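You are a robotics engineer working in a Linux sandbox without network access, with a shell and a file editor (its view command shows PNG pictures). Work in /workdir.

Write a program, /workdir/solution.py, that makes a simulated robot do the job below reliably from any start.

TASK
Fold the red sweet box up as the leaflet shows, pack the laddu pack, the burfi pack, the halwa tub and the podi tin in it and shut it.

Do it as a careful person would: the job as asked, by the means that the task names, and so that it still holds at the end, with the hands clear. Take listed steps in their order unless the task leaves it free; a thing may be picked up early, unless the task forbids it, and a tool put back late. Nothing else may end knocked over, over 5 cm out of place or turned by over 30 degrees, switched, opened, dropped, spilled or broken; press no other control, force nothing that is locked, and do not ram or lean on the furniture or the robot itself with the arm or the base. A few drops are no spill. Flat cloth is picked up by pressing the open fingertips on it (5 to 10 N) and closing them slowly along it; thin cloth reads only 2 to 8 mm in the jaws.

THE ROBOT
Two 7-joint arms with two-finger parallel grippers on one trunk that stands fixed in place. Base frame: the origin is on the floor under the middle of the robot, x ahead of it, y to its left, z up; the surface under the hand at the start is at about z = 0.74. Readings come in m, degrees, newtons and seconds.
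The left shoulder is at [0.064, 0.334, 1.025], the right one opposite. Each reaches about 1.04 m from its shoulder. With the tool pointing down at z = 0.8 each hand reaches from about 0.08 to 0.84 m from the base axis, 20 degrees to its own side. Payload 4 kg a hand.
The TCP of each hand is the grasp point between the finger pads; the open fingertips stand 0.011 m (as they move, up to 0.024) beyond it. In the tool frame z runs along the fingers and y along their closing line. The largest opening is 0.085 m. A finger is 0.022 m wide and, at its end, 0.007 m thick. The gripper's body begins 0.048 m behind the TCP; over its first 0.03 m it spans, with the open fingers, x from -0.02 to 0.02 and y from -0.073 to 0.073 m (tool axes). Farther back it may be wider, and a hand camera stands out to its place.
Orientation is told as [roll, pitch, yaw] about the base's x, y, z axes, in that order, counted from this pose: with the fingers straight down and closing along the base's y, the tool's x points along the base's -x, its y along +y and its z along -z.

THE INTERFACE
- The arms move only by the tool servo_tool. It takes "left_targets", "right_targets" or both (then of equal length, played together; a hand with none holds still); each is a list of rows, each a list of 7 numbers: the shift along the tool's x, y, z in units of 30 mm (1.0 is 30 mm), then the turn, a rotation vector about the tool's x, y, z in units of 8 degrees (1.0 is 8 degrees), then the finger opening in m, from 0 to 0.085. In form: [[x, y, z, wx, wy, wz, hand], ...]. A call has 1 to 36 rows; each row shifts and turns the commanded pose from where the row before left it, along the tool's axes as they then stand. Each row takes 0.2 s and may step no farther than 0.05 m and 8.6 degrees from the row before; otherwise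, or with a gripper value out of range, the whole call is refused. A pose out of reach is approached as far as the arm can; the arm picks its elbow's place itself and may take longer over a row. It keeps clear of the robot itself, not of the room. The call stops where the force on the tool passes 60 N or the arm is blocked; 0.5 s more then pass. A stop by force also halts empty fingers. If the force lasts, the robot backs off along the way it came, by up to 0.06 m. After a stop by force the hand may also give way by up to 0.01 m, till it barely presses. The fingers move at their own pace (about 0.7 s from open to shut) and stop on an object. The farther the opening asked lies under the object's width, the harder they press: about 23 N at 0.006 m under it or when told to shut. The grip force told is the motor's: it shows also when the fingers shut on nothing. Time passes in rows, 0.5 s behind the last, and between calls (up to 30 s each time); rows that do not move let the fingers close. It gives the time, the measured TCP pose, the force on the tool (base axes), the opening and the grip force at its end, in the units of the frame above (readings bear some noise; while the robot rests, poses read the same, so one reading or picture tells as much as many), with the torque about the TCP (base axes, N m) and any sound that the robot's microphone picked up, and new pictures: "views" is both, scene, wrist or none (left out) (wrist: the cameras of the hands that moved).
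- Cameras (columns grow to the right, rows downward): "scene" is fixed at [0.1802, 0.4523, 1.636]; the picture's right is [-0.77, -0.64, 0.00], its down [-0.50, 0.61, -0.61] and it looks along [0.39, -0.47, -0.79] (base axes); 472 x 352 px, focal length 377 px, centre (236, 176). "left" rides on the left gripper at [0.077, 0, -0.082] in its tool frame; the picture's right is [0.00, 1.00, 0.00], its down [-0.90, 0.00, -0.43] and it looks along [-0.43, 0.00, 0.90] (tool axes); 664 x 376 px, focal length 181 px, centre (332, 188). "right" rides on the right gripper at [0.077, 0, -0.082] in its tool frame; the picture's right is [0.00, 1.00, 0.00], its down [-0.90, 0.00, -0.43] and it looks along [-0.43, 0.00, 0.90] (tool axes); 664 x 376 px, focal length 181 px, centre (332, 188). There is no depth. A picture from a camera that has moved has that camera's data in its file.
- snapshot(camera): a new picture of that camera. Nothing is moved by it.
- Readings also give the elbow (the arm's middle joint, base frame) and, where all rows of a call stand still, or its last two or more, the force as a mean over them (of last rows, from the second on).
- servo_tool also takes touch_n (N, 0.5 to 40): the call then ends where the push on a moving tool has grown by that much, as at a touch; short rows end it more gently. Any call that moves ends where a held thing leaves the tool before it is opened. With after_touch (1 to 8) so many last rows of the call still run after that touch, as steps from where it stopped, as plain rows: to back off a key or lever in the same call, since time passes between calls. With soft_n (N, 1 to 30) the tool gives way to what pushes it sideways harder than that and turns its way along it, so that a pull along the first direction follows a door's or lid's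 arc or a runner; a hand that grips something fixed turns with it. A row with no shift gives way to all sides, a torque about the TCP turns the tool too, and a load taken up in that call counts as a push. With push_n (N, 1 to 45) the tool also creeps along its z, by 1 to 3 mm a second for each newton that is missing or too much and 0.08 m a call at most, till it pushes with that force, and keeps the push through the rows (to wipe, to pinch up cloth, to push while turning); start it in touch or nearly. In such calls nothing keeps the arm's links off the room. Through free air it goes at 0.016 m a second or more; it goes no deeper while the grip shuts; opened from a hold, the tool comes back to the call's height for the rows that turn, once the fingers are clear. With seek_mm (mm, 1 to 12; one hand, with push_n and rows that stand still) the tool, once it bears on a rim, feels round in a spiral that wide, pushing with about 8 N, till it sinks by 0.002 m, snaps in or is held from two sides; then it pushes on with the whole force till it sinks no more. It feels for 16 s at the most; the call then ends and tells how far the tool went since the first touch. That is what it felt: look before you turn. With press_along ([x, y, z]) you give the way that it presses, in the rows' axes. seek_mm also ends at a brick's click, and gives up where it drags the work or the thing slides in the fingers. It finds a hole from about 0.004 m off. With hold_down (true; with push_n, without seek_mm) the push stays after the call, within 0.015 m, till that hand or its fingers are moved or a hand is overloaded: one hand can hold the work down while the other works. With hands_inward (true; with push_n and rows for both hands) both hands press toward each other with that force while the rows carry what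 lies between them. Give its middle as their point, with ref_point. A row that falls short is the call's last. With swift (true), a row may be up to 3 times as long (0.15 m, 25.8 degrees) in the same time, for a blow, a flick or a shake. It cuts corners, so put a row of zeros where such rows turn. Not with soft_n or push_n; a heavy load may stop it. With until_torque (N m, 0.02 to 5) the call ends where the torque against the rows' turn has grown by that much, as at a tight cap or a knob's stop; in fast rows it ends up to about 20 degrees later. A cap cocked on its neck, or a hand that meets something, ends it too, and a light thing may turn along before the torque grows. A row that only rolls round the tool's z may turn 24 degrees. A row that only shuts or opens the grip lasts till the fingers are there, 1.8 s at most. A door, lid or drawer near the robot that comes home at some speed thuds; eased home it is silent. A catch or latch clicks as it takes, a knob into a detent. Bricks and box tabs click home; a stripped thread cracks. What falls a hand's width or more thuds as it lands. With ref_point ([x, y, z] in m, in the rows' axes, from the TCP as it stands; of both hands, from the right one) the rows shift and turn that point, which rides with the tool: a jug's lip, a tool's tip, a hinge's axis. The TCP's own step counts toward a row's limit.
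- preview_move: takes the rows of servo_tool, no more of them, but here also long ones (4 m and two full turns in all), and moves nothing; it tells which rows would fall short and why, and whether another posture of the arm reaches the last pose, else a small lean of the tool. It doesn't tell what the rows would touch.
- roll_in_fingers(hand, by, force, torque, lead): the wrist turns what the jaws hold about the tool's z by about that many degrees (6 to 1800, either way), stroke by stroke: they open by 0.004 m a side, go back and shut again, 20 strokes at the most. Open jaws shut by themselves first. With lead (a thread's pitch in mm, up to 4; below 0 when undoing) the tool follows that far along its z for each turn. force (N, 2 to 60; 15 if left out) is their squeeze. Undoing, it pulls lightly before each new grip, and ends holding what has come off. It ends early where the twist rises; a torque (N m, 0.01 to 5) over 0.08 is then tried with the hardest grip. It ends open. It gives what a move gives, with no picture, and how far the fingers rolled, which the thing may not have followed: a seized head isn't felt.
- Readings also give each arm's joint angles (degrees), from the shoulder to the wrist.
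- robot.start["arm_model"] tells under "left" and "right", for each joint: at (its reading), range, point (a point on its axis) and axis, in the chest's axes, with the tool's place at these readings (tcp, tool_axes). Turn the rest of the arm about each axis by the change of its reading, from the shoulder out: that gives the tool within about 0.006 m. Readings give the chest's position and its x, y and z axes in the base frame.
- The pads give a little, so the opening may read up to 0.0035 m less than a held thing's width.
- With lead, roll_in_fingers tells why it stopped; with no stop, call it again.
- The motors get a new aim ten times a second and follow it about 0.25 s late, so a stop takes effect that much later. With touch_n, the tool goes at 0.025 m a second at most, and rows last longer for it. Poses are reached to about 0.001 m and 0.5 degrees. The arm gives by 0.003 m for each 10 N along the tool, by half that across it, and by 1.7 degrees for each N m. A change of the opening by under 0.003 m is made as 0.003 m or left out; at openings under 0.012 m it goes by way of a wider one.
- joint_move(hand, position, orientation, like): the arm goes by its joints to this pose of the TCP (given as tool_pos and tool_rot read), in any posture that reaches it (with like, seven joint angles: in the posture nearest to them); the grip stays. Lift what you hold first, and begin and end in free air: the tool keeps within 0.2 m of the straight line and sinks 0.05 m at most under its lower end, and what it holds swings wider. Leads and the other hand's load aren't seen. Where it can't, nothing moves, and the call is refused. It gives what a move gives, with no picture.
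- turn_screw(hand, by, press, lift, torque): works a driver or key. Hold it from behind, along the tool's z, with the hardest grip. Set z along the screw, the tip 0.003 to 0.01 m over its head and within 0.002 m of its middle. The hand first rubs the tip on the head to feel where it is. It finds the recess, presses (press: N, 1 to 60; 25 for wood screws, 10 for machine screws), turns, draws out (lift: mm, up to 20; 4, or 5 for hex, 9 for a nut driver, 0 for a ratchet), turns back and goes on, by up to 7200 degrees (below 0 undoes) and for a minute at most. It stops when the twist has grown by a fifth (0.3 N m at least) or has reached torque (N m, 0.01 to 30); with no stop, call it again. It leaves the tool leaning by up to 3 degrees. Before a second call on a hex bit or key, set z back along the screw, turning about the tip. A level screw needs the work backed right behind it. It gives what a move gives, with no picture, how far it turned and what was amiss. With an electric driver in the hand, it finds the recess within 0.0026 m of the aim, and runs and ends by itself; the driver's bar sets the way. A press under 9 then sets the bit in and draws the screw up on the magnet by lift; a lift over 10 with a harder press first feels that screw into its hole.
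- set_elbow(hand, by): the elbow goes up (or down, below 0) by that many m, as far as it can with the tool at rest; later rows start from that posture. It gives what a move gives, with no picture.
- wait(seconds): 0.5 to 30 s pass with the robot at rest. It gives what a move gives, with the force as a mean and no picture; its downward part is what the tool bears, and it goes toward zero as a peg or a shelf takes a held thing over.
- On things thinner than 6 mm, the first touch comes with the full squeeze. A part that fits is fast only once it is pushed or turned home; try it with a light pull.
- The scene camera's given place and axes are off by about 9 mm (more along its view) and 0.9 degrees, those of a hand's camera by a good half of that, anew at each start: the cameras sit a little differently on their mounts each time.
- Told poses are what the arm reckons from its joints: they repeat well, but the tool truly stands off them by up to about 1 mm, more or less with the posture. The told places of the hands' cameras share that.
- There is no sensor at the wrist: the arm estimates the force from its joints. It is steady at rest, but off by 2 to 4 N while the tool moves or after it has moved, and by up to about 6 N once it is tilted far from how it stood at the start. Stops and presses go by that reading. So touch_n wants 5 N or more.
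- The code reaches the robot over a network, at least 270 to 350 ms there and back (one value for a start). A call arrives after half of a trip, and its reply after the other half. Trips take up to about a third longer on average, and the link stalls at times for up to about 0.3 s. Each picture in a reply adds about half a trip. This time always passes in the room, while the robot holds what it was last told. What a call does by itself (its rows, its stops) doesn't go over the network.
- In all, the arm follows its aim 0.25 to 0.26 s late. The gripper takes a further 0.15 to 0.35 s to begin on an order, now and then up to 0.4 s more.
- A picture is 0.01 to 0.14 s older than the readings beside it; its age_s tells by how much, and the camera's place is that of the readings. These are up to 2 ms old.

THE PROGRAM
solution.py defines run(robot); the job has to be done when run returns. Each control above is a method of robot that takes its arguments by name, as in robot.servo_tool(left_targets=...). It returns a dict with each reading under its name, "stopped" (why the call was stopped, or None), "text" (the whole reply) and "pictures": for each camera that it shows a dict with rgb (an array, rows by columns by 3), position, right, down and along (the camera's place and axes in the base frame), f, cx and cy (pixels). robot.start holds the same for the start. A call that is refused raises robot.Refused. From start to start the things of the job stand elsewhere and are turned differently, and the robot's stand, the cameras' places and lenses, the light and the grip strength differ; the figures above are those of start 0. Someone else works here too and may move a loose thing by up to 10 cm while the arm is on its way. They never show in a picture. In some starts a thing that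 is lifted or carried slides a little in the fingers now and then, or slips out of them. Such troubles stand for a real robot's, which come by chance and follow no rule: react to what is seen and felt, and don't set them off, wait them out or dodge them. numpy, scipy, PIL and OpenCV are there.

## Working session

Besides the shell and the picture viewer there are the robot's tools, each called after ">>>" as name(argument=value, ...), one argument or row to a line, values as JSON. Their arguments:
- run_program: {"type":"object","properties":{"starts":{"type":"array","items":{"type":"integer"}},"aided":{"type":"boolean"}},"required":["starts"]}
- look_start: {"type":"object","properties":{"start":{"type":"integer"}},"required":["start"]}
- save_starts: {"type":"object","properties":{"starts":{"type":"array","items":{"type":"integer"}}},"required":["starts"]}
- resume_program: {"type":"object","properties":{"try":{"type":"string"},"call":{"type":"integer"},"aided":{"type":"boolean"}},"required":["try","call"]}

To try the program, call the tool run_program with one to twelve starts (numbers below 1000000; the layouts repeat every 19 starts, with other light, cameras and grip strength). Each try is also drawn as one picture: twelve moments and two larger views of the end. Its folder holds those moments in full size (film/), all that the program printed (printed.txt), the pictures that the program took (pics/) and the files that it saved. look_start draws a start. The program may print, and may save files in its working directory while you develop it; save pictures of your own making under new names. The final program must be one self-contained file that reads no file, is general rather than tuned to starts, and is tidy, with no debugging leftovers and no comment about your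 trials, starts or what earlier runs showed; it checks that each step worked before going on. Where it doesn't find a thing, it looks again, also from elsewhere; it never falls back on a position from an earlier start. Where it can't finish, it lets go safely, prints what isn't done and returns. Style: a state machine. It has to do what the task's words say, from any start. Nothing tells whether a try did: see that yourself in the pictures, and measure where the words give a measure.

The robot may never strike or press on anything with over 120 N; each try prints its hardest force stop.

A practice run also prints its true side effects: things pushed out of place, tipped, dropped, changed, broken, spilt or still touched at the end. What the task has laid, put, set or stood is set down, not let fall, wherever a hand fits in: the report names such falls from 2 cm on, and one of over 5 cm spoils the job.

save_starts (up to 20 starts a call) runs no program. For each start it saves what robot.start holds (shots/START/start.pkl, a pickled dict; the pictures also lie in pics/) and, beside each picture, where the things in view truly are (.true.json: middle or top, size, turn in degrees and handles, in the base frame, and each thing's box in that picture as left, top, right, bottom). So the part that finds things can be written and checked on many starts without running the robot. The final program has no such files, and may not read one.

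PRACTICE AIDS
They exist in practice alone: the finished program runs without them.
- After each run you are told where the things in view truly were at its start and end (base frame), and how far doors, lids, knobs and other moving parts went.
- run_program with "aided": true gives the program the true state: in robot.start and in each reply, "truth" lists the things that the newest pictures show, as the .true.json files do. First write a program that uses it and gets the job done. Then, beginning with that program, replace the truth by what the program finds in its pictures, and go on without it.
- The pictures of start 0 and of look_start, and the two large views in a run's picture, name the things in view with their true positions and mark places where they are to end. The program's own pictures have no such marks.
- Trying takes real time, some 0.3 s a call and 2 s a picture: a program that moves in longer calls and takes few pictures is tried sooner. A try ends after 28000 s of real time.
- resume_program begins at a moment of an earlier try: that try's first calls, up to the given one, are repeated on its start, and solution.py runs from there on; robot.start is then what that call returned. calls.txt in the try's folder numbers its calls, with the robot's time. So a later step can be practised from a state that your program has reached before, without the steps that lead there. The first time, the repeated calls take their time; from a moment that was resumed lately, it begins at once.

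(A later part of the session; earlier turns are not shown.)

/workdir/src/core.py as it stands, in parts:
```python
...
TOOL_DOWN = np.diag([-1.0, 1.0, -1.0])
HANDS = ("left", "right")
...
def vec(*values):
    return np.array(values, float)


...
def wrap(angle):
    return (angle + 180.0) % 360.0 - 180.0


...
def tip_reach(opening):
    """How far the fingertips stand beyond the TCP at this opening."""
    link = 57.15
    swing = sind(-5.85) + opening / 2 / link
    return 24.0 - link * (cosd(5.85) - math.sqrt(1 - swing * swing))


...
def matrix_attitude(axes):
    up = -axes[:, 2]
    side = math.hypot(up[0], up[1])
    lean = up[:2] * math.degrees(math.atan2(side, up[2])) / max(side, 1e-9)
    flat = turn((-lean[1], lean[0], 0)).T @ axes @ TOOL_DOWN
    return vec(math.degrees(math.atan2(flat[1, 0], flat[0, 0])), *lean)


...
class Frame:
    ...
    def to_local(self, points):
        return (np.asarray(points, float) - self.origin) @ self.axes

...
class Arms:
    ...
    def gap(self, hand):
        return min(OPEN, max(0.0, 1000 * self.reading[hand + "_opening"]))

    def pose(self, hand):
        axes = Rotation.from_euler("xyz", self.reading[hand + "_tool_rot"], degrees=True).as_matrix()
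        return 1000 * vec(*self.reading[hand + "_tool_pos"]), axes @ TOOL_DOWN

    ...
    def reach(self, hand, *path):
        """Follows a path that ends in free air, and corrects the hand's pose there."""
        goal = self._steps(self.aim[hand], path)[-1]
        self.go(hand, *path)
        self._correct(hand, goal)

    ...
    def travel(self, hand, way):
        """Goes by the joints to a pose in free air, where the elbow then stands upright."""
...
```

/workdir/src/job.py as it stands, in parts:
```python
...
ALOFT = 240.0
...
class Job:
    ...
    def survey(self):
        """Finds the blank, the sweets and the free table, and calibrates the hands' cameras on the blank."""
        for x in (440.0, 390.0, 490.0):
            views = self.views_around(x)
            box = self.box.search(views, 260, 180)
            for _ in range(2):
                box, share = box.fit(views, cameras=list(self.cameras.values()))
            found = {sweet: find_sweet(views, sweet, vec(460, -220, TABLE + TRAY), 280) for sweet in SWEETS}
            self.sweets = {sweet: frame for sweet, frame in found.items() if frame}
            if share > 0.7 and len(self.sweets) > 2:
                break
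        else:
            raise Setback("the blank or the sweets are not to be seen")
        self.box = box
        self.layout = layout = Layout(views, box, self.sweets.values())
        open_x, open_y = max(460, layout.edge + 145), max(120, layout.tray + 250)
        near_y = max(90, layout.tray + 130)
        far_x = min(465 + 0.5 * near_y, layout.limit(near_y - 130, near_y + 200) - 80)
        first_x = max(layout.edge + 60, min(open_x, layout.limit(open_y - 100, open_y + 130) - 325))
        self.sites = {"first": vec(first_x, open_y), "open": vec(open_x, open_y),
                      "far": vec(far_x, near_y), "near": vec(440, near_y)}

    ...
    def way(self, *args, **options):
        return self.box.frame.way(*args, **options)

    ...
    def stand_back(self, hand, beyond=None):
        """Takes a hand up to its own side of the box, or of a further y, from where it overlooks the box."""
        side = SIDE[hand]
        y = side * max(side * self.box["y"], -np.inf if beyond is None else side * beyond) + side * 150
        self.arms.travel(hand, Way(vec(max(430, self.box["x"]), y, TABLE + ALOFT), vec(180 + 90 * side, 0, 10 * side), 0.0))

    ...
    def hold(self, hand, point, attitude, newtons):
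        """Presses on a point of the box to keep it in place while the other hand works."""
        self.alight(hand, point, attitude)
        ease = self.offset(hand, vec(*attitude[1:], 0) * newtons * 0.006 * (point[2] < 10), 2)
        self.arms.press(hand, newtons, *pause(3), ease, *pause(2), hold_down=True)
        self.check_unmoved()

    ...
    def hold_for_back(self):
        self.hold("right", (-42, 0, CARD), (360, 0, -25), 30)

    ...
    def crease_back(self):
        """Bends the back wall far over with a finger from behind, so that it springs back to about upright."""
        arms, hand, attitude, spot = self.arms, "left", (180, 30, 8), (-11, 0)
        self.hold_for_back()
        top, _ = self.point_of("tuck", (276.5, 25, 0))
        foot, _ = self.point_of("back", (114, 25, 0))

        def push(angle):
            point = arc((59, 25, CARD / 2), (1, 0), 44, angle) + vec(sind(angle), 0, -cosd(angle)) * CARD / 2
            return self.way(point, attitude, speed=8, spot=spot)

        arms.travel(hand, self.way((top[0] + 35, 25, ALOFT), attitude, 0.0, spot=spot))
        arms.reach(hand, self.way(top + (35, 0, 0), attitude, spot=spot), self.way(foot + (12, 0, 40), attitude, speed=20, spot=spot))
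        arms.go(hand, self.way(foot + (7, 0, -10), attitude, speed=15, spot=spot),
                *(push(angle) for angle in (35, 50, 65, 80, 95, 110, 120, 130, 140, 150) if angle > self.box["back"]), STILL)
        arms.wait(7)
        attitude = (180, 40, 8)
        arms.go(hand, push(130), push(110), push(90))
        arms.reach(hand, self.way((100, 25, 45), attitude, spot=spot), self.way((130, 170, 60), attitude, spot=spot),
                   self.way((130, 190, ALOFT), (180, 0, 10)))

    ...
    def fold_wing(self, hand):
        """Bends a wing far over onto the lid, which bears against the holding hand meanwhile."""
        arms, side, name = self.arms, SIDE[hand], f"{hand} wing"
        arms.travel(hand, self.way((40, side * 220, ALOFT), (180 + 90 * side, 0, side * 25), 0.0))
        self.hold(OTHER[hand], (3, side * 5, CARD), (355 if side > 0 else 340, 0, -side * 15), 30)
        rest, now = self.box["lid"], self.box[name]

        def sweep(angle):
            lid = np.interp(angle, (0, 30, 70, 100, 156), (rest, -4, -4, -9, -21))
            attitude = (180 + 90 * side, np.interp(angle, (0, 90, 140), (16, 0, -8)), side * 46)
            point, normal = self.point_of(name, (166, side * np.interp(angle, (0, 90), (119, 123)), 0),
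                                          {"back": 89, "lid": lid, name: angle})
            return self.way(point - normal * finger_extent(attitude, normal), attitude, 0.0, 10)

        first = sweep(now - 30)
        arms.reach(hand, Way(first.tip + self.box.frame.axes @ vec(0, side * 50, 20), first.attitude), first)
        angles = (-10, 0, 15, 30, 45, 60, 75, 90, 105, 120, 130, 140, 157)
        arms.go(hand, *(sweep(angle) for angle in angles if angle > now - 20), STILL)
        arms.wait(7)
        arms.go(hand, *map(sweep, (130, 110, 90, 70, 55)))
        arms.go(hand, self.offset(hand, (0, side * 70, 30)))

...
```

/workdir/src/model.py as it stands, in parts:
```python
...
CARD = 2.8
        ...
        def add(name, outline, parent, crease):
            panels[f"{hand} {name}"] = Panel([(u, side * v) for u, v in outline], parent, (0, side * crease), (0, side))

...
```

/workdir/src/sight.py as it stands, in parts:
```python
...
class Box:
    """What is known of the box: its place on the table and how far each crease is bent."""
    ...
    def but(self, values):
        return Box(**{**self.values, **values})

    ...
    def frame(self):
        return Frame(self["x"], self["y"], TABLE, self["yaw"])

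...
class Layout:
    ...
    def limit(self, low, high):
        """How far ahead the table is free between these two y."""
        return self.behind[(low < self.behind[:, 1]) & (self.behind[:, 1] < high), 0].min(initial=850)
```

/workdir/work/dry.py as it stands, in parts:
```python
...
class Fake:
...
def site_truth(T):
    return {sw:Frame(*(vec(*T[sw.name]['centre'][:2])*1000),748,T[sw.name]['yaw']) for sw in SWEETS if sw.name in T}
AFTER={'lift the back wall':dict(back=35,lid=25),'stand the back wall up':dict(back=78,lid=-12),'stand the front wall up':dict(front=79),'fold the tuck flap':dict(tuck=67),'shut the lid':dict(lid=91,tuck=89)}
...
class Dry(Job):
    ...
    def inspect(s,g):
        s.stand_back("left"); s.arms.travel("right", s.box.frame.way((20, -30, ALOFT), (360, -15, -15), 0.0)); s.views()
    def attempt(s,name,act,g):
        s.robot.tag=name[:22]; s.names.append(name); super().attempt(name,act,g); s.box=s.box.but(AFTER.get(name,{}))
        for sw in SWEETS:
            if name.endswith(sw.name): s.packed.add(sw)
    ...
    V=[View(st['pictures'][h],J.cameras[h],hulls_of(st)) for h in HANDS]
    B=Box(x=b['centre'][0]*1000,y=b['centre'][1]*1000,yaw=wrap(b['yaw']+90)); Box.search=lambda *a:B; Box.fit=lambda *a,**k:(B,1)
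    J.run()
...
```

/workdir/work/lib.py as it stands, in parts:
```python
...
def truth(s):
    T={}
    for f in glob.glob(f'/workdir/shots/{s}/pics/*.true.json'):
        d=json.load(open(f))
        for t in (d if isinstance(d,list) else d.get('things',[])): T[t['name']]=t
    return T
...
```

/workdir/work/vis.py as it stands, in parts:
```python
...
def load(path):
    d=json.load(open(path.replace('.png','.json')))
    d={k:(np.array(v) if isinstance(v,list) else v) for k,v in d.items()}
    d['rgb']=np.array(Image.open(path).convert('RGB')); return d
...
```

```bash
cd /workdir/work && python3 - <<'EOF'
s=open('dry.py').read()
i=s.index("tot={}")
open('drylib.py','w').write(s[:i])
body=s[i:].replace("B=Box(x=b['centre'][0]*1000,y=b['centre'][1]*1000,yaw=wrap(b['yaw']+90)); Box.search","Box.fit=FIT; B=Box(x=b['centre'][0]*1000,y=b['centre'][1]*1000,yaw=wrap(b['yaw']+90)).fit(V,cameras=list(J.cameras.values()))[0]; Box.search")
open('dry.py','w').write("exec(open('/workdir/work/drylib.py').read())\nFIT=Box.fit\n"+body)
EOF
cat > scan.py <<'EOF'
exec(open('/workdir/work/drylib.py').read())
st=pickle.load(open('/workdir/shots/2/start.pkl','rb')); S=site_truth(truth(2)); find_sweet=lambda v,sw,*a: S.get(sw)
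G={'first':((300,350,400,460),(150,200,250)),'open':((460,490),(120,190,260)),'far':((480,510,540),(90,140,190)),'near':((420,440,470),(90,140,190))}
for site in sys.argv[1:]:
  for x in G[site][0]:
    for y in G[site][1]:
        r=Fake(st); J=Dry(r); J.names=[]; J.mv=[]; J.box=Box(x=x,y=y); J.sweets=dict(S); J.inspect([]); r.worst={}
        for step in J.steps:
            if step.site==site: J.attempt(step.name,step.act,[])
            else: J.box=J.box.but(AFTER.get(step.name,{}))
        W={}
        for (tag,fn,key),(bad,val) in r.worst.items():
            k=(fn if fn not in('withdraw','alight') else tag[-12:],key)
            if k not in W or W[k][0]<bad: W[k]=(bad,val)
        print(site,x,y,'; '.join(f'{k[0]} {k[1]} {v[1]:.0f}' for k,v in W.items()))
EOF
time python3 scan.py first open far near
```

```text
first 300 150 he back wall r.j7 218; hold r.j7 215; back wall up r.j7 218; crease_back l.j6 114
first 300 200 he back wall r.j7 189; hold r.j7 186; back wall up r.j7 189; crease_back l.j6 114
first 300 250 crease_back l.j6 114
first 350 150 he back wall r.j7 202; hold r.j7 200; back wall up r.j7 202; crease_back l.j6 135; crease_back l.j4 3
first 350 200 he back wall r.j7 179; hold r.j7 178; back wall up r.j7 179; crease_back l.j6 129
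first 350 250 crease_back l.j6 128
first 400 150 he back wall r.j7 190; hold r.j7 189; back wall up r.j7 190; crease_back l.err 29; crease_back l.j6 125; crease_back l.j4 7
first 400 200 he back wall r.j7 173; hold r.j7 173; back wall up r.j7 173; crease_back l.err 28; crease_back l.j6 127; crease_back l.j4 7
first 400 250 crease_back l.err 27; crease_back l.j6 170; crease_back l.j4 -87; crease_back arms 110; crease_back l.ey 477; stand_back l.j4 -56; stand_back l.j6 154; stand_back l.ey 476
first 460 150 he back wall r.j7 181; hold r.j7 181; lift_back l.err 9; lift_back l.j4 3; lift_back l.j6 115; back wall up r.j7 181; crease_back l.err 72; crease_back l.j6 131; crease_back l.j4 2
first 460 200 he back wall r.j7 169; hold r.j7 168; lift_back l.j4 7; lift_back l.j6 113; back wall up r.j7 169; crease_back l.err 71; crease_back l.j6 157; crease_back l.j4 -68; stand_back l.j4 -47; stand_back l.j6 146
first 460 250 crease_back l.err 73; crease_back l.j6 162; crease_back l.j4 -72; crease_back arms 113; stand_back l.j4 -45; stand_back l.j6 145
open 460 120 fold_ear r.j6 -5
open 460 190 fold_ear r.j6 5; fold_ear r.j7 -176; fold_ear l.ey 491
open 460 260 fold_ear r.j7 -170; fold_ear l.ey 529; left ears in l.ey 509
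open 490 120 fold_ear r.j6 4
open 490 190 fold_ear r.j6 8; fold_ear l.ey 490
open 490 260 fold_ear l.ey 528; left ears in l.ey 509
far 480 90 latch_side l.j7 -187; eft wall ove l.j7 -185
far 480 140 roll_side l.j6 8; latch_side l.j7 -187; latch_side l.j4 145; latch_side l.j5 161; eft wall ove l.j4 145; eft wall ove l.j7 -186; eft wall ove l.j5 160
far 480 190 roll_side l.j6 5; latch_side l.j7 -184; latch_side l.j5 171; latch_side l.j4 148; eft wall ove l.j4 148; eft wall ove l.j7 -183; eft wall ove l.j5 171
far 510 90 latch_side l.j7 -183; eft wall ove l.j7 -181
far 510 140 roll_side l.j6 7; latch_side l.j7 -184; latch_side l.j5 162; eft wall ove l.j7 -183; eft wall ove l.j5 161
far 510 190 roll_side l.j6 4; latch_side l.j7 -183; latch_side l.j5 172; latch_side l.j4 143; eft wall ove l.j4 143; eft wall ove l.j7 -182; eft wall ove l.j5 171; eft wall ove l.j6 8
far 540 90 latch_side l.j7 -180; eft wall ove l.j7 -178
far 540 140 roll_side l.j6 8; latch_side l.j7 -182; latch_side l.j5 163; eft wall ove l.j7 -180; eft wall ove l.j5 162
far 540 190 roll_side l.j6 4; latch_side l.j7 -181; latch_side l.j5 172; eft wall ove l.j7 -181; eft wall ove l.j5 171; eft wall ove l.j6 7
near 420 90 ight wing in l.j7 -176; fold_tuck hands 8; shut hands 13
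near 420 140 ight wing in l.j7 -169; fold_tuck hands 8; shut hands 13
near 420 190 fold_wing l.ey 496; left wing in l.ey 494; fold_tuck r.err 8; fold_tuck r.j4 -7; fold_tuck r.j6 119; fold_tuck hands 8; shut hands 13
near 440 90 ight wing in l.j7 -175; fold_tuck hands 8; e laddu pack hands 18; inspect hands 18; shut hands 13
near 440 140 ight wing in l.j7 -169; fold_tuck hands 8; e laddu pack hands 18; inspect hands 17; shut hands 13
near 440 190 fold_wing l.ey 496; left wing in l.ey 494; fold_tuck r.j4 1; fold_tuck r.j6 114; fold_tuck r.err 17; fold_tuck hands 8; e laddu pack hands 18; inspect hands 16; shut hands 13
near 470 90 ight wing in l.j7 -174; fold_tuck hands 8; e laddu pack hands 18; inspect hands 18; shut hands 13
near 470 140 fold_tuck r.err 9; fold_tuck r.j4 -99; fold_tuck r.j6 141; fold_tuck hands 8; inspect r.j4 -25; inspect r.j6 126; inspect hands 16; e laddu pack hands 18; shut hands 13
near 470 190 fold_wing l.ey 495; left wing in l.ey 494; fold_tuck r.j4 8; fold_tuck r.j6 112; fold_tuck r.err 28; fold_tuck hands 8; e laddu pack hands 18; inspect hands 15; shut r.err 11; shut r.j4 1; shut hands 13
real	0m36.862s
user	0m36.253s
sys	0m0.150s
```

```bash
cd /workdir/src && python3 - <<'EOF'
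s=open('job.py').read()
def rep(a,b):
    global s
    assert s.count(a)==1,(a,s.count(a)); s=s.replace(a,b)
rep('''        first_x = max(layout.edge + 60, min(open_x, layout.limit(open_y - 100, open_y + 130) - 325))
        self.sites = {"first": vec(first_x, open_y), "open"''','''        self.sites = {"first": vec(max(310, layout.edge + 62), max(245, open_y)), "open"''')
rep('self.hold("right", (-42, 0, CARD), (360, 0, -25), 30)','self.hold("right", (-42, 0, CARD), (350, 0, -25), 30)')
rep('''        arms.travel(hand, self.way((top[0] + 35, 25, ALOFT), attitude, 0.0, spot=spot))
        arms.reach(hand, self.way(top + (35, 0, 0), attitude, spot=spot), self.way(foot + (12, 0, 40), attitude, speed=20, spot=spot))
''','''        arms.travel(hand, self.way((top[0] + 45, 25, ALOFT), (180, 0, 8), 0.0, spot=spot))
        arms.reach(hand, self.way(top + (35, 0, -25), (180, 8, 8), spot=spot), self.way(foot + (14, 0, 30), attitude, speed=20, spot=spot))
''')
rep('''        arms.reach(hand, self.way((100, 25, 45), attitude, spot=spot), self.way((130, 170, 60), attitude, spot=spot),
                   self.way((130, 190, ALOFT), (180, 0, 10)))''','''        arms.reach(hand, self.way((100, 25, 45), attitude, spot=spot), self.way((175, 25, 110), (180, 10, 8)),
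                   self.way((205, 25, ALOFT), (180, 0, 8)))''')
rep('(355 if side > 0 else 340, 0, -side * 15)','(355 if side > 0 else 330, 0, -side * 15)')
rep('+ side * 150\n','+ side * 165\n')
open('job.py','w').write(s)
EOF
cd ../work && sed -i "s/'first':((300,350,400,460),(150,200,250))/'first':((310,360,410),(245,))/; s/'near':((420,440,470),(90,140,190))/'near':((440,),(90,140))/" scan.py && python3 scan.py first near && python3 - <<'EOF'
exec(open('/workdir/work/drylib.py').read())
st=pickle.load(open('/workdir/shots/2/start.pkl','rb'))
r=Fake(st); J=Dry(r); J.names=[]; J.box=Box(x=440,y=90)
for step in J.steps[:9]: J.box=J.box.but(AFTER.get(step.name,{}))
J.inspect([])
f=r.flag
def flag(key,val,bad):
    if key=='hands' and bad>6: print(r.tag,'%.0f'%val,J.box.frame.to_local(r.P['right'][0]),matrix_attitude(r.P['right'][1]))
r.flag=flag
for k in (9,14): J.attempt(J.steps[k].name,J.steps[k].act,[])
EOF
```

```text
first 310 245 
first 360 245 
first 410 245 
near 440 90 fold_tuck hands 8; shut hands 13
near 440 140 fold_tuck hands 8; shut hands 13
fold the tuck flap 15 [102.9 -35.  157.5] [-90.  -61.7  -0. ]
fold the tuck flap 8 [101.5 -35.  151. ] [-90. -69.  -0.]
fold the tuck flap 8 [101.5 -35.  151. ] [-90. -69.  -0.]
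fold the tuck flap 10 [ 96.4 -35.  157.2] [-90. -67.  -0.]
fold the tuck flap 14 [ 91.3 -35.  163.3] [-90. -65.  -0.]
shut the lid 13 [-34.4 -33.  113.4] [-90. -23.  -0.]
shut the lid 16 [-37.6 -33.  108.2] [-90.  -25.5  -0. ]
```

```bash
cd /workdir/src && cat > dev.py <<'EOF'


# ---------------------------------------------------------------- development aids
import pickle, time, traceback, sys
np.set_printoptions(precision=1, suppress=True, linewidth=200)
TRUE = {"front": "front wall", "back": "back wall", "lid": "lid", "tuck": "tuck flap"}
for _h in HANDS:
    TRUE.update({f"{_h} {a}": f"{_h} {b}" for a, b in (("front ear", "front ear"), ("back ear", "back ear"), ("outer", "outer wall"),
                                                       ("top", "wall top"), ("inner", "inner wall"), ("wing", "lid wing"))})
def short(n): return "".join(w[0] for w in n.split()).upper() if " " in n else n


class Spy:
    """Passes calls on to the robot and logs them."""
    def __init__(s, robot):
        s.robot, s.start, s.Refused, s.n, s.things, s.fresh, s.snaps, s.clock = robot, robot.start, robot.Refused, 0, {}, set(), [], 0
        s.log = open("log.txt", "w"); s.job = None; s.kin = {}; s.take(robot.start)

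    def take(s, r):
        for t in r.get("truth") or []:
            s.things[t["name"]] = t; s.fresh.add(t["name"])

    def __getattr__(s, name):
        def call(**k):
            s.n += 1
            r = getattr(s.robot, name)(**k); s.take(r); s.clock = r.get("clock", s.clock)
            f, names = sys._getframe(1), []
            while f:
                if isinstance(f.f_locals.get("self"), Job) or f.f_code.co_name in ("touch", "press", "grip", "_correct"): names.append(f.f_code.co_name)
                f = f.f_back
            names = [n for n in names if n not in ("run", "attempt")]
            h = k.get("hand") or k.get("camera") or ("left" if "left_targets" in k else "right")
            extra = " | ".join(l for l in r["text"].split("\n") if not l.startswith(("clock", "left_", "right_", "chest", "left j", "right j", "stops so far", "taken", "hardest")))
            extra = "touch" if "as much as was asked" in extra else extra[:160]
            if name == "snapshot":
                s.snaps.append(dict(n=s.n, hand=h, pic={a: b for a, b in r["pictures"][h].items() if a != "rgb"}, truth=r.get("truth"),
                                    png=cv2.imencode(".png", r["pictures"][h]["rgb"])[1].tobytes() if KEEP else None))
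                print(s.n, "%.0f" % s.clock, "snap", h, "<".join(names), file=s.log); return r
            F = s.job.box.frame; R = Rotation.from_euler("xyz", r[h + "_tool_rot"], degrees=True).as_matrix() @ TOOL_DOWN
            tip = F.to_local(1000 * vec(*r[h + "_tool_pos"]) + R[:, 2] * tip_reach(min(85, max(0, 1000 * r[h + "_opening"]))))
            j, e = r[h + "_joint angles"], r[h + "_elbow"]
            bad = j[3] > 142 or j[3] < 8 or abs(j[6]) > 170 or abs(j[4]) > 170 or abs(j[5]) > 113 or (h == "left" and e[1] > 0.48)
            print(s.n, "%.0f" % s.clock, h[0], "<".join(names), tip, "g%.1f" % (1000 * r[h + "_opening"]), "F", np.round(vec(*r[h + "_ft_force"]) @ F.axes).astype(int),
                  f"KIN {np.round(j).astype(int)} ey {e[1]:.2f}" if bad else "", extra, file=s.log, flush=True)
            return r
        return call


class DevJob(Job):
    def __init__(s, robot):
        super().__init__(robot); robot.job = s; s.records = []; s.t0 = time.time(); s.task = "survey"

    def views(s, hands=HANDS):
        views = super().views(hands)
        for v, snap in zip(views, s.robot.snaps[-len(hands):]):
            v.n = snap["n"]; snap["poses"] = [(*s.arms.pose(h), s.arms.gap(h)) for h in HANDS]
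        return views

    def true(s):
        T, out = s.robot.things, {}
        if "red sweet box" in s.robot.fresh:
            b = T["red sweet box"]; out.update(x=1000 * b["centre"][0], y=1000 * b["centre"][1], yaw=wrap(b["yaw"] + 90))
        out.update({k: T["red sweet box " + n]["now"] for k, n in TRUE.items() if "red sweet box " + n in s.robot.fresh})
        return out

    def compare(s, ears):
        true = s.true(); tol = lambda k: 4.5 if k in "xy" else 2 if k == "yaw" else 10 if "ear" in k or "top" in k or "inner" in k else 4
        off = {k: v for k, v in true.items() if abs(wrap(s.box[k] - v)) > tol(k) and (ears or "ear" not in k)}
        if off: print("      VISION", " ".join(f"{short(k)} {s.box[k]:.0f}/{v:.0f}" for k, v in off.items()))
        if TRUST: s.box = s.box.but(off)

    def measure(s, views, guesses=(), shift=130):
        before = s.box; t = time.process_time(); ok = super().measure(views, guesses, shift)
        s.records.append(dict(task=s.task, views=[v.n for v in views], before=before.values, after=s.box.values, true=s.true(), ok=ok, guesses=list(guesses),
                              mounts={h: c.mount for h, c in s.cameras.items()}, cpu=time.process_time() - t))
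        if not ok: print("      measure failed", [v.n for v in views])
        if TRUST and "x" in s.true():
            if not s.inspecting: s.compare(False)
            return True
        return ok

    inspecting = False
    def check_unmoved(s):
        s.robot.fresh = set(); super().check_unmoved()

    def inspect(s, guesses):
        s.robot.fresh = set(); s.inspecting = True
        try: super().inspect(guesses)
        finally: s.inspecting = False
        s.compare(True)
        now = {**s.box.values, **s.true()}
        changed = " ".join(f"{short(k)}={v:.0f}" for k, v in now.items() if abs(v - s.shown.get(k, 0)) > 2.5)
        s.shown.update({k: v for k, v in now.items() if abs(v - s.shown.get(k, 0)) > 2.5})
        print(f"#{s.robot.n} {s.robot.clock:.0f}s {s.task[:24]}: {changed}", "packed %d" % len(s.packed) if s.task[:4] == "pack" else "")
        s.records.append(dict(task=s.task, state=s.box.values, n=s.robot.n, sites=s.sites, packed=[w.name for w in s.packed],
                              sweets={w.name: (*f.origin, f.yaw) for w, f in s.sweets.items()}, mounts={h: c.mount for h, c in s.cameras.items()},
                              layout=dict(vars(s.layout), cells=None)))

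    def attempt(s, name, act, guesses):
        s.task = name; print("==", name, file=s.robot.log); super().attempt(name, act, guesses)
        if STOP and name.startswith(STOP): raise KeyboardInterrupt

    def survey(s):
        s.shown = {}
        super().survey(); L = s.layout; T = s.robot.things; true = s.true()
        print("survey box %.0f %.0f %.1f" % tuple(s.box[k] for k in Box.POSE), "true %s" % vec(*(true.get(k, 0) for k in Box.POSE)), "edge", L.edge, "tray", L.tray,
              "leaf", [int(L.limit(y, y + 100)) for y in range(-100, 400, 100)], {k: tuple(map(int, v)) for k, v in s.sites.items()})
        print("   sweets", [(f.origin[:2] - 1000 * vec(*T[w.name]["centre"][:2])).round().tolist() if w.name in T else 0 for w, f in s.sweets.items()], [c.mount for c in s.cameras.values()])
        s.records.append(dict(task="survey", views=[x["n"] for x in s.robot.snaps], after=s.box.values, true=true, mounts={h: c.mount for h, c in s.cameras.items()}))
        s.compare(True)
        if STOP == "survey": raise KeyboardInterrupt


def run(robot):
    spy = Spy(robot); job = DevJob(spy)
    if RESUME: RESUME(job)
    try: job.run()
    except KeyboardInterrupt: pass
    except Exception: print(traceback.format_exc()[-1200:])
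    print("wall %.0f s, calls %d" % (time.time() - job.t0, spy.n))
    pickle.dump(dict(snaps=spy.snaps, records=job.records), open("data.pkl", "wb"))
TRUST, KEEP, STOP, RESUME = False, False, None, None
EOF
cat > mk.sh <<'EOF'
#!/bin/bash
# mk.sh 'python lines' -> dev solution; mk.sh final -> plain
cd /workdir/src
if [ "$1" = final ]; then cat core.py model.py sight.py job.py > ../solution.py; else (cat core.py model.py sight.py job.py dev.py; echo "$1") > ../solution.py; fi
python3 -m py_compile ../solution.py && wc -l ../solution.py
EOF
chmod +x mk.sh; ./mk.sh 'TRUST=True'; cd ../work; python3 dry.py $(seq 0 18) | grep -v "^The box" | cut -c1-210
```

```text
1440 ../solution.py
0 box 419 53 -14 edge 245.0 tray -210.0 {'first': (310, 245), 'open': (460, 120), 'far': (470, 90), 'near': (440, 90)} s220 r14 s189 calls 398 t 927 snaps 86
1 box 417 237 -70 edge 320.0 tray -85.0 {'first': (382, 245), 'open': (465, 165), 'far': (510, 90), 'near': (440, 90)} s44 r45 r25 s69 s115 calls 425 t 976 snaps 94
2 box 375 73 -4 edge 190.0 tray -170.0 {'first': (310, 245), 'open': (460, 120), 'far': (510, 90), 'near': (440, 90)} s184 s195 calls 383 t 901 snaps 82
3 box 393 121 36 edge 265.0 tray -80.0 {'first': (327, 245), 'open': (460, 170), 'far': (510, 90), 'near': (440, 90)} s51 r-36 s60 s153 calls 409 t 945 snaps 90
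4 box 414 224 18 edge 285.0 tray -65.0 {'first': (347, 245), 'open': (460, 185), 'far': (510, 90), 'near': (440, 90)} s36 r-18 s29 s128 calls 410 t 945 snaps 90
5 box 502 224 -23 edge 340.0 tray -5.0 {'first': (402, 245), 'open': (485, 245), 'far': (527, 125), 'near': (440, 125)} s132 r23 s30 s83 calls 410 t 950 snaps 90
6 box 520 148 113 edge 300.0 tray -120.0 {'first': (362, 245), 'open': (460, 130), 'far': (510, 90), 'near': (440, 90)} s90 r-45 r-45 r-23 s51 s151 calls 440 t 1012 snaps 98
7 box 463 238 49 edge 325.0 tray -50.0 {'first': (387, 245), 'open': (470, 200), 'far': (510, 90), 'near': (440, 90)} s66 r-45 r-4 s32 s94 calls 425 t 974 snaps 94
8 box 445 9 16 edge 310.0 tray -205.0 {'first': (372, 245), 'open': (460, 120), 'far': (510, 90), 'near': (440, 90)} s51 r-16 s185 s153 calls 410 t 954 snaps 90
9 box 452 177 -12 edge 295.0 tray -100.0 {'first': (357, 245), 'open': (460, 150), 'far': (510, 90), 'near': (440, 90)} s117 r12 s134 calls 396 t 921 snaps 86
10 box 375 190 11 edge 280.0 tray -55.0 {'first': (342, 245), 'open': (460, 195), 'far': (510, 90), 'near': (440, 90)} s64 r-11 s133 calls 396 t 917 snaps 86
11 box 346 207 -2 edge 295.0 tray -30.0 {'first': (357, 245), 'open': (460, 220), 'far': (515, 100), 'near': (440, 100)} s39 s106 calls 382 t 893 snaps 82
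12 box 420 230 -0 edge 245.0 tray -15.0 {'first': (310, 245), 'open': (460, 235), 'far': (522, 115), 'near': (440, 115)} s111 s150 calls 380 t 887 snaps 82
13 box 500 112 27 edge 345.0 tray -90.0 {'first': (407, 245), 'open': (490, 160), 'far': (510, 90), 'near': (440, 90)} s119 r-27 s69 s119 calls 410 t 948 snaps 90
14 box 361 197 -27 edge 255.0 tray 0.0 {'first': (317, 250), 'open': (460, 250), 'far': (530, 130), 'near': (440, 130)} s113 r27 s30 s143 calls 410 t 944 snaps 90
15 box 354 95 -13 edge 195.0 tray -220.0 {'first': (310, 245), 'open': (460, 120), 'far': (450, 90), 'near': (440, 90)} s156 r13 s189 calls 384 t 902 snaps 82
16 box 516 80 -32 edge 335.0 tray -105.0 {'first': (397, 245), 'open': (480, 145), 'far': (510, 90), 'near': (440, 90)} s170 r32 s82 s130 calls 410 t 952 snaps 90
17 box 486 286 -73 edge 295.0 tray -5.0 {'first': (357, 245), 'open': (460, 245), 'far': (527, 125), 'near': (440, 125)} s124 r45 r28 s34 s103 calls 421 t 965 snaps 94
18 box 338 214 9 edge 210.0 tray -25.0 {'first': (310, 245), 'open': (460, 225), 'far': (517, 105), 'near': (440, 105)} s42 r-9 s153 calls 397 t 917 snaps 86
('move the box', 'stand_back', 'l.ey') 0:488
('fold the right ears in', 'fold_ear', 'r.j6') 0:-5 1:4 2:-7 3:4 4:4 6:-5 7:6 8:-5 9:2 10:5 11:5 12:8 13:6 15:-5 16:4 18:7
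('roll the left wall ove', 'latch_side', 'l.j7') 0:-188 1:-183 2:-183 3:-183 4:-183 5:-183 6:-183 7:-183 8:-183 9:-183 10:-183 11:-183 12:-183 13:-183 14:-182 15:-191 16:-183 17:-183 18:-183
('roll the left wall ove', 'latch_side', 'l.j4') 0:142 15:145
('roll the left wall ove', 'withdraw', 'l.j4') 0:143 15:146
('roll the left wall ove', 'withdraw', 'l.j7') 0:-186 1:-181 2:-181 3:-181 4:-181 5:-181 6:-181 7:-181 8:-181 9:-181 10:-181 11:-181 12:-181 13:-181 14:-181 15:-189 16:-181 17:-181 18:-181
('fold the tuck flap', 'fold_tuck', 'hands') 0:8 1:8 2:8 3:8 4:8 5:8 6:8 7:8 8:8 9:8 10:8 11:8 12:8 13:8 14:8 15:8 16:8 17:8 18:8
('shut the lid', 'shut', 'hands') 0:13 1:13 2:13 3:13 4:13 5:13 6:13 7:13 8:13 9:13 10:13 11:13 12:13 13:13 14:13 15:13 16:13 17:13 18:13
('move the box', 'swivel', 'l.j6') 1:6 17:5
('fold the right ears in', 'fold_ear', 'r.j7') 1:-177 3:-179 4:-176 7:-170 9:-184 10:-175 11:-179 12:-172 14:-170 16:-170 17:-171 18:-172
('fold the left ears in', 'fold_ear', 'l.ey') 1:477 3:480 4:488 5:520 7:496 10:494 11:505 12:516 14:524 17:521 18:510
('move the box', 'inspect', 'r.j7') 3:175 7:-175
('fold the left ears in', 'withdraw', 'l.ey') 5:501 7:477 11:488 12:495 14:503 17:501 18:490
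('move the box', 'inspect', 'r.j4') 6:9 17:3
('move the box', 'inspect', 'r.j6') 6:114 17:112
('move the box', 'swivel', 'l.ey') 14:497
('move the box', 'swivel', 'l.j7') 14:176
('move the box', 'withdraw', 'l.j7') 14:172
('move the box', 'withdraw', 'l.ey') 14:490
('roll the left wall ove', 'latch_side', 'l.j5') 14:161
('move the box', 'inspect', 'r.err') 17:8
('move the box', 'swivel', 'l.j4') 17:141
('move the box', 'withdraw', 'l.j4') 17:141
('move the box', 'withdraw', 'l.j6') 17:7
```

>>> run_program(
  starts=[2],
  aided=true,
)

```text
start 2: the program ran to its end; ended at 821 s after 282 calls; force stops 0; side effects: none; picture: runs/049_start2/film.png
truly, at the start (base frame, m): red sweet box middle [0.377, 0.075, 0.741], turned -94.0 degrees; laddu pack middle [0.416, -0.222, 0.758], turned -52.0 degrees; red sweet box inside top [0.381, 0.075, 0.743], turned -94.0 degrees; burfi pack middle [0.397, -0.344, 0.758], turned -52.0 degrees; halwa tub middle [0.47, -0.29, 0.758], turned -52.0 degrees; podi tin middle [0.343, -0.275, 0.758], turned -52.0 degrees; red sweet box right outer wall middle [0.369, -0.051, 0.741], turned to -0.0 degrees (shut 90.0, open 0.0); red sweet box right wall top middle [0.367, -0.081, 0.741], turned to 0.0 degrees (shut 90.0, open 0.0); red sweet box right back ear middle [0.454, -0.051, 0.741], turned to 0.0 degrees (shut 90.0, open 0.0); red sweet box right front ear middle [0.284, -0.04, 0.741], turned to -0.0 degrees (shut 90.0, open 0.0); red sweet box back wall middle [0.463, 0.07, 0.741], turned to -0.0 degrees (shut 90.0, open 0.0); red sweet box right inner wall middle [0.365, -0.112, 0.741], turned to 0.0 degrees (shut 90.0, open 0.0); red sweet box front wall middle [0.291, 0.081, 0.741], turned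 to 0.0 degrees (shut 90.0, open 0.0); draining board middle [0.406, -0.283, 0.744], turned -52.0 degrees; red sweet box right lid wing middle [0.543, -0.043, 0.741], turned to 0.0 degrees (shut 90.0, open 0.0); red sweet box lid middle [0.548, 0.064, 0.741], turned to -0.0 degrees (shut 90.0, open 0.0)
truly, at the end (base frame, m): red sweet box middle [0.461, 0.125, 0.741], turned -89.0 degrees; laddu pack middle [0.416, -0.222, 0.758], turned -52.0 degrees; red sweet box inside top [0.465, 0.125, 0.743], turned -89.0 degrees; burfi pack middle [0.397, -0.344, 0.758], turned -52.0 degrees; halwa tub middle [0.47, -0.29, 0.758], turned -52.0 degrees; podi tin middle [0.343, -0.275, 0.758], turned -52.0 degrees; red sweet box lid middle [0.578, 0.128, 0.834], turned to -27.5 degrees (shut 90.0, open 0.0); red sweet box right lid wing middle [0.582, 0.021, 0.835], turned to 0.0 degrees (shut 90.0, open 0.0); red sweet box left lid wing middle [0.576, 0.235, 0.835], turned to 0.0 degrees (shut 90.0, open 0.0); red sweet box tuck flap middle [0.643, 0.129, 0.872], turned to -49.6 degrees (shut 90.0, open 0.0); red sweet box back wall middle [0.528, 0.127, 0.768], turned to 72.1 degrees (shut 90.0, open 0.0); red sweet box left back ear middle [0.53, 0.247, 0.765], turned to -12.8 degrees (shut 90.0, open 0.0); red sweet box right back ear middle [0.537, 0.006, 0.765], turned to -12.8 degrees (shut 90.0, open 0.0); red sweet box left wall top middle [0.457, 0.282, 0.742], turned to -0.0 degrees (shut 90.0, open 0.0); red sweet box left inner wall middle [0.456, 0.312, 0.742], turned to -0.0 degrees (shut 90.0, open 0.0); red sweet box left outer wall middle [0.458, 0.251, 0.742], turned to 0.1 degrees (shut 90.0, open 0.0)
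truly, parts that move: red sweet box right outer wall turns from 90 (shut) to 0 (open) degrees: -0 at the start, -0 to 0.2 on the way, 0.1 at the end; red sweet box right wall top turns from 90 (shut) to 0 (open) degrees: 0 at the start, -0.1 to 0.1 on the way, -0.1 at the end; red sweet box right back ear turns from 90 (shut) to 0 (open) degrees: 0 at the start, -12.9 to 0.3 on the way, -12.8 at the end; red sweet box right front ear turns from 90 (shut) to 0 (open) degrees: -0 at the start, -0 to 0.1 on the way, 0.1 at the end; red sweet box back wall turns from 90 (shut) to 0 (open) degrees: -0 at the start, -0 to 146.4 on the way, 72.1 at the end; red sweet box right inner wall turns from 90 (shut) to 0 (open) degrees: 0 at the start, 0 to 0.1 on the way, 0.1 at the end; red sweet box front wall turns from 90 (shut) to 0 (open) degrees: 0 at the start, 0 to 0.6 on the way, 0.4 at the end; red sweet box right lid wing turns from 90 (shut) to 0 (open) degrees: 0 at the start, 0 to 0 on the way, 0 at the end
survey box 377 76 -3.7 true [377.  75.  -4.] edge 190.0 tray -165.0 leaf [650, 660, 670, 680, 850] {'first': (310, 245), 'open': (460, 120), 'far': (510, 90), 'near': (440, 90)}
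   sweets [[0.0, 2.0], [0.0, 0.0], [0.0, -1.0], [-1.0, -2.0]] [array([ 2.4,  3.6,  0.3,  0. , -0.2,  0.4]), array([-0.9,  0.1,  0.4, -0.4,  0.3,  0.3])]
#28 93s move the box: x=321 y=229 yaw=-8 
#44 125s move the box: y=222 yaw=0 
#57 167s move the box: x=312 y=245 
      VISION tuck 0/-6
#84 224s lift the back wall: y=242 back=27 lid=38 tuck=-6 
Setback in 'stand the back wall up': the left hand was stopped: stopped in row 18 (left hand): the arm was blocked; the commanded pose is now the measured one.
      VISION tuck -11/-23
#104 268s stand the back wall up: x=274 y=238 back=13 lid=43 tuck=-23 
#117 312s move the box: x=309 y=247 
      VISION tuck -23/-50 LBE 0/-13 RBE 0/-13
#137 364s stand the back wall up: x=304 y=244 yaw=3 back=80 lid=-26 tuck=-50 LBE=-13 RBE=-13 
#150 412s move the box: x=454 y=132 yaw=7 back=72 
#166 443s move the box: x=461 y=139 yaw=-1 
#180 488s move the box: y=120 
#201 559s stand the front wall up: y=126 
#223 631s stand the front wall up: y=130 
#246 704s stand the front wall up: y=136 
#259 747s move the box: y=120 
#282 820s stand the front wall up: y=125 
Giving up: could not stand the front wall up. Not done: stand the front wall up, fold the right ears in, fold the left ears in, roll the right wall over and latch it, roll the left wall over and latch it, fold the right wing in, fold the left wing in, fold the tuck flap, pack the laddu pack, pack the burfi pack, pack the halwa tub, pack the podi tin, shut the lid.
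wall 815 s, calls 282
```

```bash
cd /workdir && ls runs/049_start2 && sed -n '55,205p' runs/049_start2/log.txt | grep -v snap | cut -c1-190
```

```text
calls.txt
data.pkl
film
film.png
log.txt
pics
printed.txt
solution.py
52 152 r withdraw<let_go [ -6.4   3.9 232.6] g0.0 F [ 1  1 -1]  
53 153 r _correct<withdraw<let_go [ -3.9   5.9 240. ] g0.0 F [ 1  0 -2]  
54 154 l _correct<stand_back<inspect [118.8 165.  240.5] g0.0 F [2 2 0]  
55 167 r inspect [ 20.  -30.4 240.4] g0.0 F [ 3  1 -1]  
== lift the back wall
58 170 r hover<alight<hold<hold_for_back<lift_back [-42.2   0.5 240.5] g0.0 F [ 1 -1  0]  
59 172 r hover<alight<hold<hold_for_back<lift_back [-41.5   0.6  74.6] g0.0 F [ 2 -1 -2]  
60 176 r touch<alight<hold<hold_for_back<lift_back [-41.5   0.4   5.2] g0.0 F [ 0 -1  2]  touch
61 178 r press<hold<hold_for_back<lift_back [-41.2   1.1   3.7] g0.0 F [-3 -4 29]  
64 182 l lift_back [241.3  19.8 231.3] g0.0 F [1 2 0]  
65 183 l _correct<lift_back [241.3  20.  238. ] g68.8 F [1 1 0]  
66 185 l feel_edge<lift_back [241.6  20.3  10.9] g85.3 F [0 2 1]  
67 187 l touch<feel_edge<lift_back [242.3  20.2   4.3] g85.3 F [-1  2  1]  touch
68 188 l feel_edge<lift_back [242.2  20.1   4.6] g85.3 F [0 2 2]  
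69 189 l feel_edge<lift_back [235.1  20.4   5.3] g85.3 F [1 1 1]  touch
70 195 l lift_back [126.   20.6 155.6] g85.7 F [ 5  1 10]  
71 196 l lift_back [121.3  21.1 150.1] g85.3 F [1 0 1]  
72 198 l grip<lift_back [121.8  20.8 150. ] g3.2 F [0 1 0]  
73 201 l lift_back [ 40.4  20.9 178.3] g3.6 F [ 5  2 -1]  
74 206 r lift_back [-40.9  -0.1   3.7] g0.0 F [-3 -4 29]  
75 209 l lift_back [102.   20.9 167. ] g60.1 F [0 0 1]  
76 212 l withdraw<let_go [101.7  21.6 238.9] g60.1 F [ 1  0 -1]  
77 213 l _correct<withdraw<let_go [102.1  19.8 240.3] g60.1 F [ 0  0 -1]  
78 215 r withdraw<let_go [-38.2   0.2 220.3] g0.0 F [ 1 -1 -1]  
79 217 r _correct<withdraw<let_go [-40.8  -0.5 238.9] g0.0 F [ 1  0 -1]  
80 220 l stand_back<inspect [114.4 167.7 245.1] g60.1 F [-1  0  0]  
81 222 l _correct<stand_back<inspect [115.5 167.1 240. ] g0.0 F [-1  0  0]  
82 224 r inspect [ 20.  -30.  239.3] g0.0 F [1 0 0]  
== stand the back wall up
85 228 r hover<alight<hold<hold_for_back<crease_back [-42.3  -0.4 239.8] g0.0 F [ 1  0 -1]  
86 230 r hover<alight<hold<hold_for_back<crease_back [-41.3   0.3  75.8] g0.0 F [ 1 -1 -1]  
87 234 r touch<alight<hold<hold_for_back<crease_back [-41.8   1.    5.3] g0.0 F [ 1 -1  2]  touch
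88 236 r press<hold<hold_for_back<crease_back [-41.8   1.    3.7] g0.0 F [-2 -5 30]  
91 242 l crease_back [237.7  24.6 240.1] g0.0 F [0 1 0]  
92 244 l crease_back [135.   25.6  49.9] g0.0 F [4 3 3]  
93 246 l _correct<crease_back [134.7  25.3  48.8] g0.0 F [8 3 4]  
94 247 l _correct<crease_back [134.2  25.   49.2] g0.0 F [11  3  5]  
95 248 l _correct<crease_back [133.9  24.9  49.1] g0.0 F [12  4  5]  
96 252 l crease_back [109.3  25.9  27.2] g0.0 F [1 1 3]  stopped in row 18 (left hand): the arm was blocked; the commanded pose is now the measured one
97 255 l withdraw<let_go [108.   26.3 238.9] g0.0 F [ 1  1 -2]  
98 256 l _correct<withdraw<let_go [109.3  25.4 239.5] g0.0 F [ 1  1 -2]  
99 259 r withdraw<let_go [-45.6   1.2 239.1] g0.0 F [-1  1 -1]  
100 260 r _correct<withdraw<let_go [-40.5  -0.4 240.6] g0.0 F [-1  0 -2]  
101 265 l stand_back<inspect [114.6 167.  240.3] g0.0 F [2 0 1]  
102 268 r inspect [ 19.3 -29.6 240.3] g0.0 F [1 0 0]  
== move the box
105 271 l _correct<stand_back<slide<move_box [162.5 195.  239.4] g0.0 F [-1  0  1]  
106 284 r hover<alight<slide<move_box [ -4.9   0.1 239.7] g0.0 F [ 1 -1  1]  
107 286 r hover<alight<slide<move_box [-6.1  0.4 75.3] g0.0 F [ 0  1 -1]  
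108 290 r touch<alight<slide<move_box [-6.   0.2  7. ] g0.0 F [1 0 1]  touch
111 293 r press<slide<move_box [31.8  8.1  6.2] g0.0 F [-6 -1 13]  
112 296 r withdraw<let_go [  0.3   1.6 229.4] g0.0 F [ 0  0 -1]  
113 298 r _correct<withdraw<let_go [ -4.3   4.  240.8] g0.0 F [-1 -1 -2]  
114 299 l _correct<stand_back<inspect [125.2 161.3 240.2] g0.0 F [0 3 0]  
115 312 r inspect [ 20.1 -29.8 239.4] g0.0 F [1 1 0]  
== stand the back wall up
118 315 r hover<alight<hold<hold_for_back<crease_back [-42.   -0.3 239.8] g0.0 F [ 0  1 -1]  
119 318 r hover<alight<hold<hold_for_back<crease_back [-42.1  -0.5  75.2] g0.0 F [ 2  0 -2]  
120 322 r touch<alight<hold<hold_for_back<crease_back [-41.6   0.6   5.4] g0.0 F [2 0 2]  touch
121 324 r press<hold<hold_for_back<crease_back [-41.    0.8   3.6] g0.0 F [-2 -4 30]  
124 329 l crease_back [279.7  24.4 239.3] g0.0 F [0 1 0]  
125 333 l crease_back [136.3  25.2  39.3] g0.0 F [3 1 1]  
126 334 l _correct<crease_back [136.6  25.5  37.2] g0.0 F [3 2 2]  
127 339 l crease_back [33.1 27.1 23.6] g0.0 F [ 4  7 15]  
128 347 r crease_back [-45.    0.9   3.7] g0.0 F [-7 -4 31]  
129 349 l crease_back [69.2 25.9 37.9] g0.0 F [0 5 2]  
130 352 l crease_back [204.4  25.7 237.9] g0.0 F [0 1 1]  
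131 354 l _correct<crease_back [205.8  24.5 239.1] g0.0 F [0 1 1]  
132 356 r withdraw<let_go [-37.2   0.4 220.1] g0.0 F [ 3  0 -1]  
133 357 r _correct<withdraw<let_go [-39.6   0.7 239.8] g0.0 F [2 0 0]  
134 362 l stand_back<inspect [128.4 160.5 240.3] g0.0 F [1 2 0]  
135 364 r inspect [ 20.2 -30.2 239.6] g0.0 F [ 0 -1 -1]  
== move the box
138 367 l _correct<stand_back<slide<move_box [136.8 187.5 239.5] g0.0 F [1 0 0]  
139 380 r hover<alight<slide<move_box [ -5.1   0.4 240. ] g0.0 F [ 2 -2 -1]  
140 382 r hover<alight<slide<move_box [-5.4 -1.  75.3] g0.0 F [ 2  0 -1]  
141 386 r touch<alight<slide<move_box [-6.1  0.4  6.8] g0.0 F [0 0 1]  touch
144 391 r press<slide<move_box [ 153.7 -136.5    6.3] g0.0 F [-3  2 12]  
145 395 r withdraw<let_go [  5.1  -6.4 230.1] g0.0 F [ 1  1 -1]  
146 396 r _correct<withdraw<let_go [  3.2  -4.6 239.6] g0.0 F [ 1  1 -2]  
147 398 l stand_back<inspect [  7.7 164.7 240.3] g0.0 F [1 1 1]  
148 412 r inspect [ 20.3 -29.8 239.3] g0.0 F [ 2  0 -1]  
== move the box
151 415 l _correct<stand_back<swivel<move_box [ 17.7 163.8 239.3] g0.0 F [ 1 -1  1]  
152 420 r hover<alight<swivel<move_box [  -0.2 -186.6  226.8] g0.0 F [ 1  1 -2]  
153 421 r _correct<hover<alight<swivel<move_box [  -0.2 -184.9  237.7] g78.8 F [ 1  0 -1]  
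154 422 r hover<alight<swivel<move_box [  -0.3 -185.7   74.7] g85.3 F [0 1 0]  
155 426 r touch<alight<swivel<move_box [  -0.4 -185.7    2.8] g85.3 F [ 1 -1  1]  touch
158 429 r press<swivel<move_box [  -0.6 -185.6    2.5] g85.7 F [-3 -3 13]  
159 432 r press<swivel<move_box [ -19.1 -176.6    1.5] g86.8 F [ 7 -2 12]  
160 434 r withdraw<let_go [  -0.4 -184.8  231.8] g85.3 F [ 1 -1  0]  
161 435 r _correct<withdraw<let_go [   0.9 -183.1  239.3] g85.3 F [ 2 -1 -1]  
162 436 l _correct<stand_back<inspect [  0.6 164.7 240.3] g0.0 F [0 1 1]  
163 441 r inspect [ 16.1 -33.4 252.7] g85.3 F [0 0 0]  
164 443 r _correct<inspect [ 20.5 -29.8 239.5] g0.0 F [1 0 0]  
== move the box
167 445 l _correct<stand_back<slide<move_box [ -3.8 195.3 239.6] g0.0 F [0 0 0]  
168 459 r hover<alight<slide<move_box [ -5.1   0.3 239.8] g0.0 F [ 1 -1 -3]  
169 460 r hover<alight<slide<move_box [-4.  -0.3 76. ] g0.0 F [ 0 -1 -1]  
170 461 r _correct<hover<alight<slide<move_box [-5.5  0.1 74.6] g0.0 F [ 0 -1 -1]  
171 465 r touch<alight<slide<move_box [-5.6  0.   6.6] g0.0 F [ 1 -1  1]  touch
174 468 r press<slide<move_box [ -7.1 -21.1   6.3] g0.0 F [2 4 9]  
175 472 r withdraw<let_go [ -5.3  -3.2 230.7] g0.0 F [ 1 -1 -2]  
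176 474 r _correct<withdraw<let_go [ -5.6  -0.8 240.8] g0.0 F [ 2 -1 -2]  
177 475 l _correct<stand_back<inspect [ -2.6 164.3 240.7] g0.0 F [ 0  0 -1]  
178 488 r inspect [ 20.1 -29.7 240.4] g0.0 F [ 0  0 -1]  
== stand the front wall up
181 499 r fold_front [-124.7 -110.3  240.1] g0.0 F [ 1 -1 -1]  
182 503 l hover<alight<hold<fold_front [ 14.9  -4.9 239.3] g0.0 F [0 1 2]  
183 505 l hover<alight<hold<fold_front [15.8 -4.7 75. ] g0.0 F [ 1  3 -1]  
184 509 l touch<alight<hold<fold_front [16.3 -5.   6.2] g0.0 F [0 2 3]  touch
185 512 l press<hold<fold_front [16.2 -5.1  4.6] g0.0 F [-3 -3 40]  
188 515 r feel_edge<fold_front [-133.6  -37.4    9.6] g0.0 F [0 0 1]  
189 517 r touch<feel_edge<fold_front [-133.5  -36.8    0.8] g0.0 F [0 2 0]  touch
190 518 r feel_edge<fold_front [-133.5  -36.9    1.1] g0.0 F [0 1 0]  
191 519 r feel_edge<fold_front [-125.3  -37.5    1. ] g0.0 F [-2  0  0]  touch
192 526 r fold_front [-34.2 -38.4  29.4] g0.0 F [ 2  0 -1]  
193 534 r fold_front [-34.2 -38.4  29.5] g0.0 F [ 2  0 -1]  
194 538 r fold_front [-109.5  -90.5   99.9] g0.0 F [1 0 0]  
```

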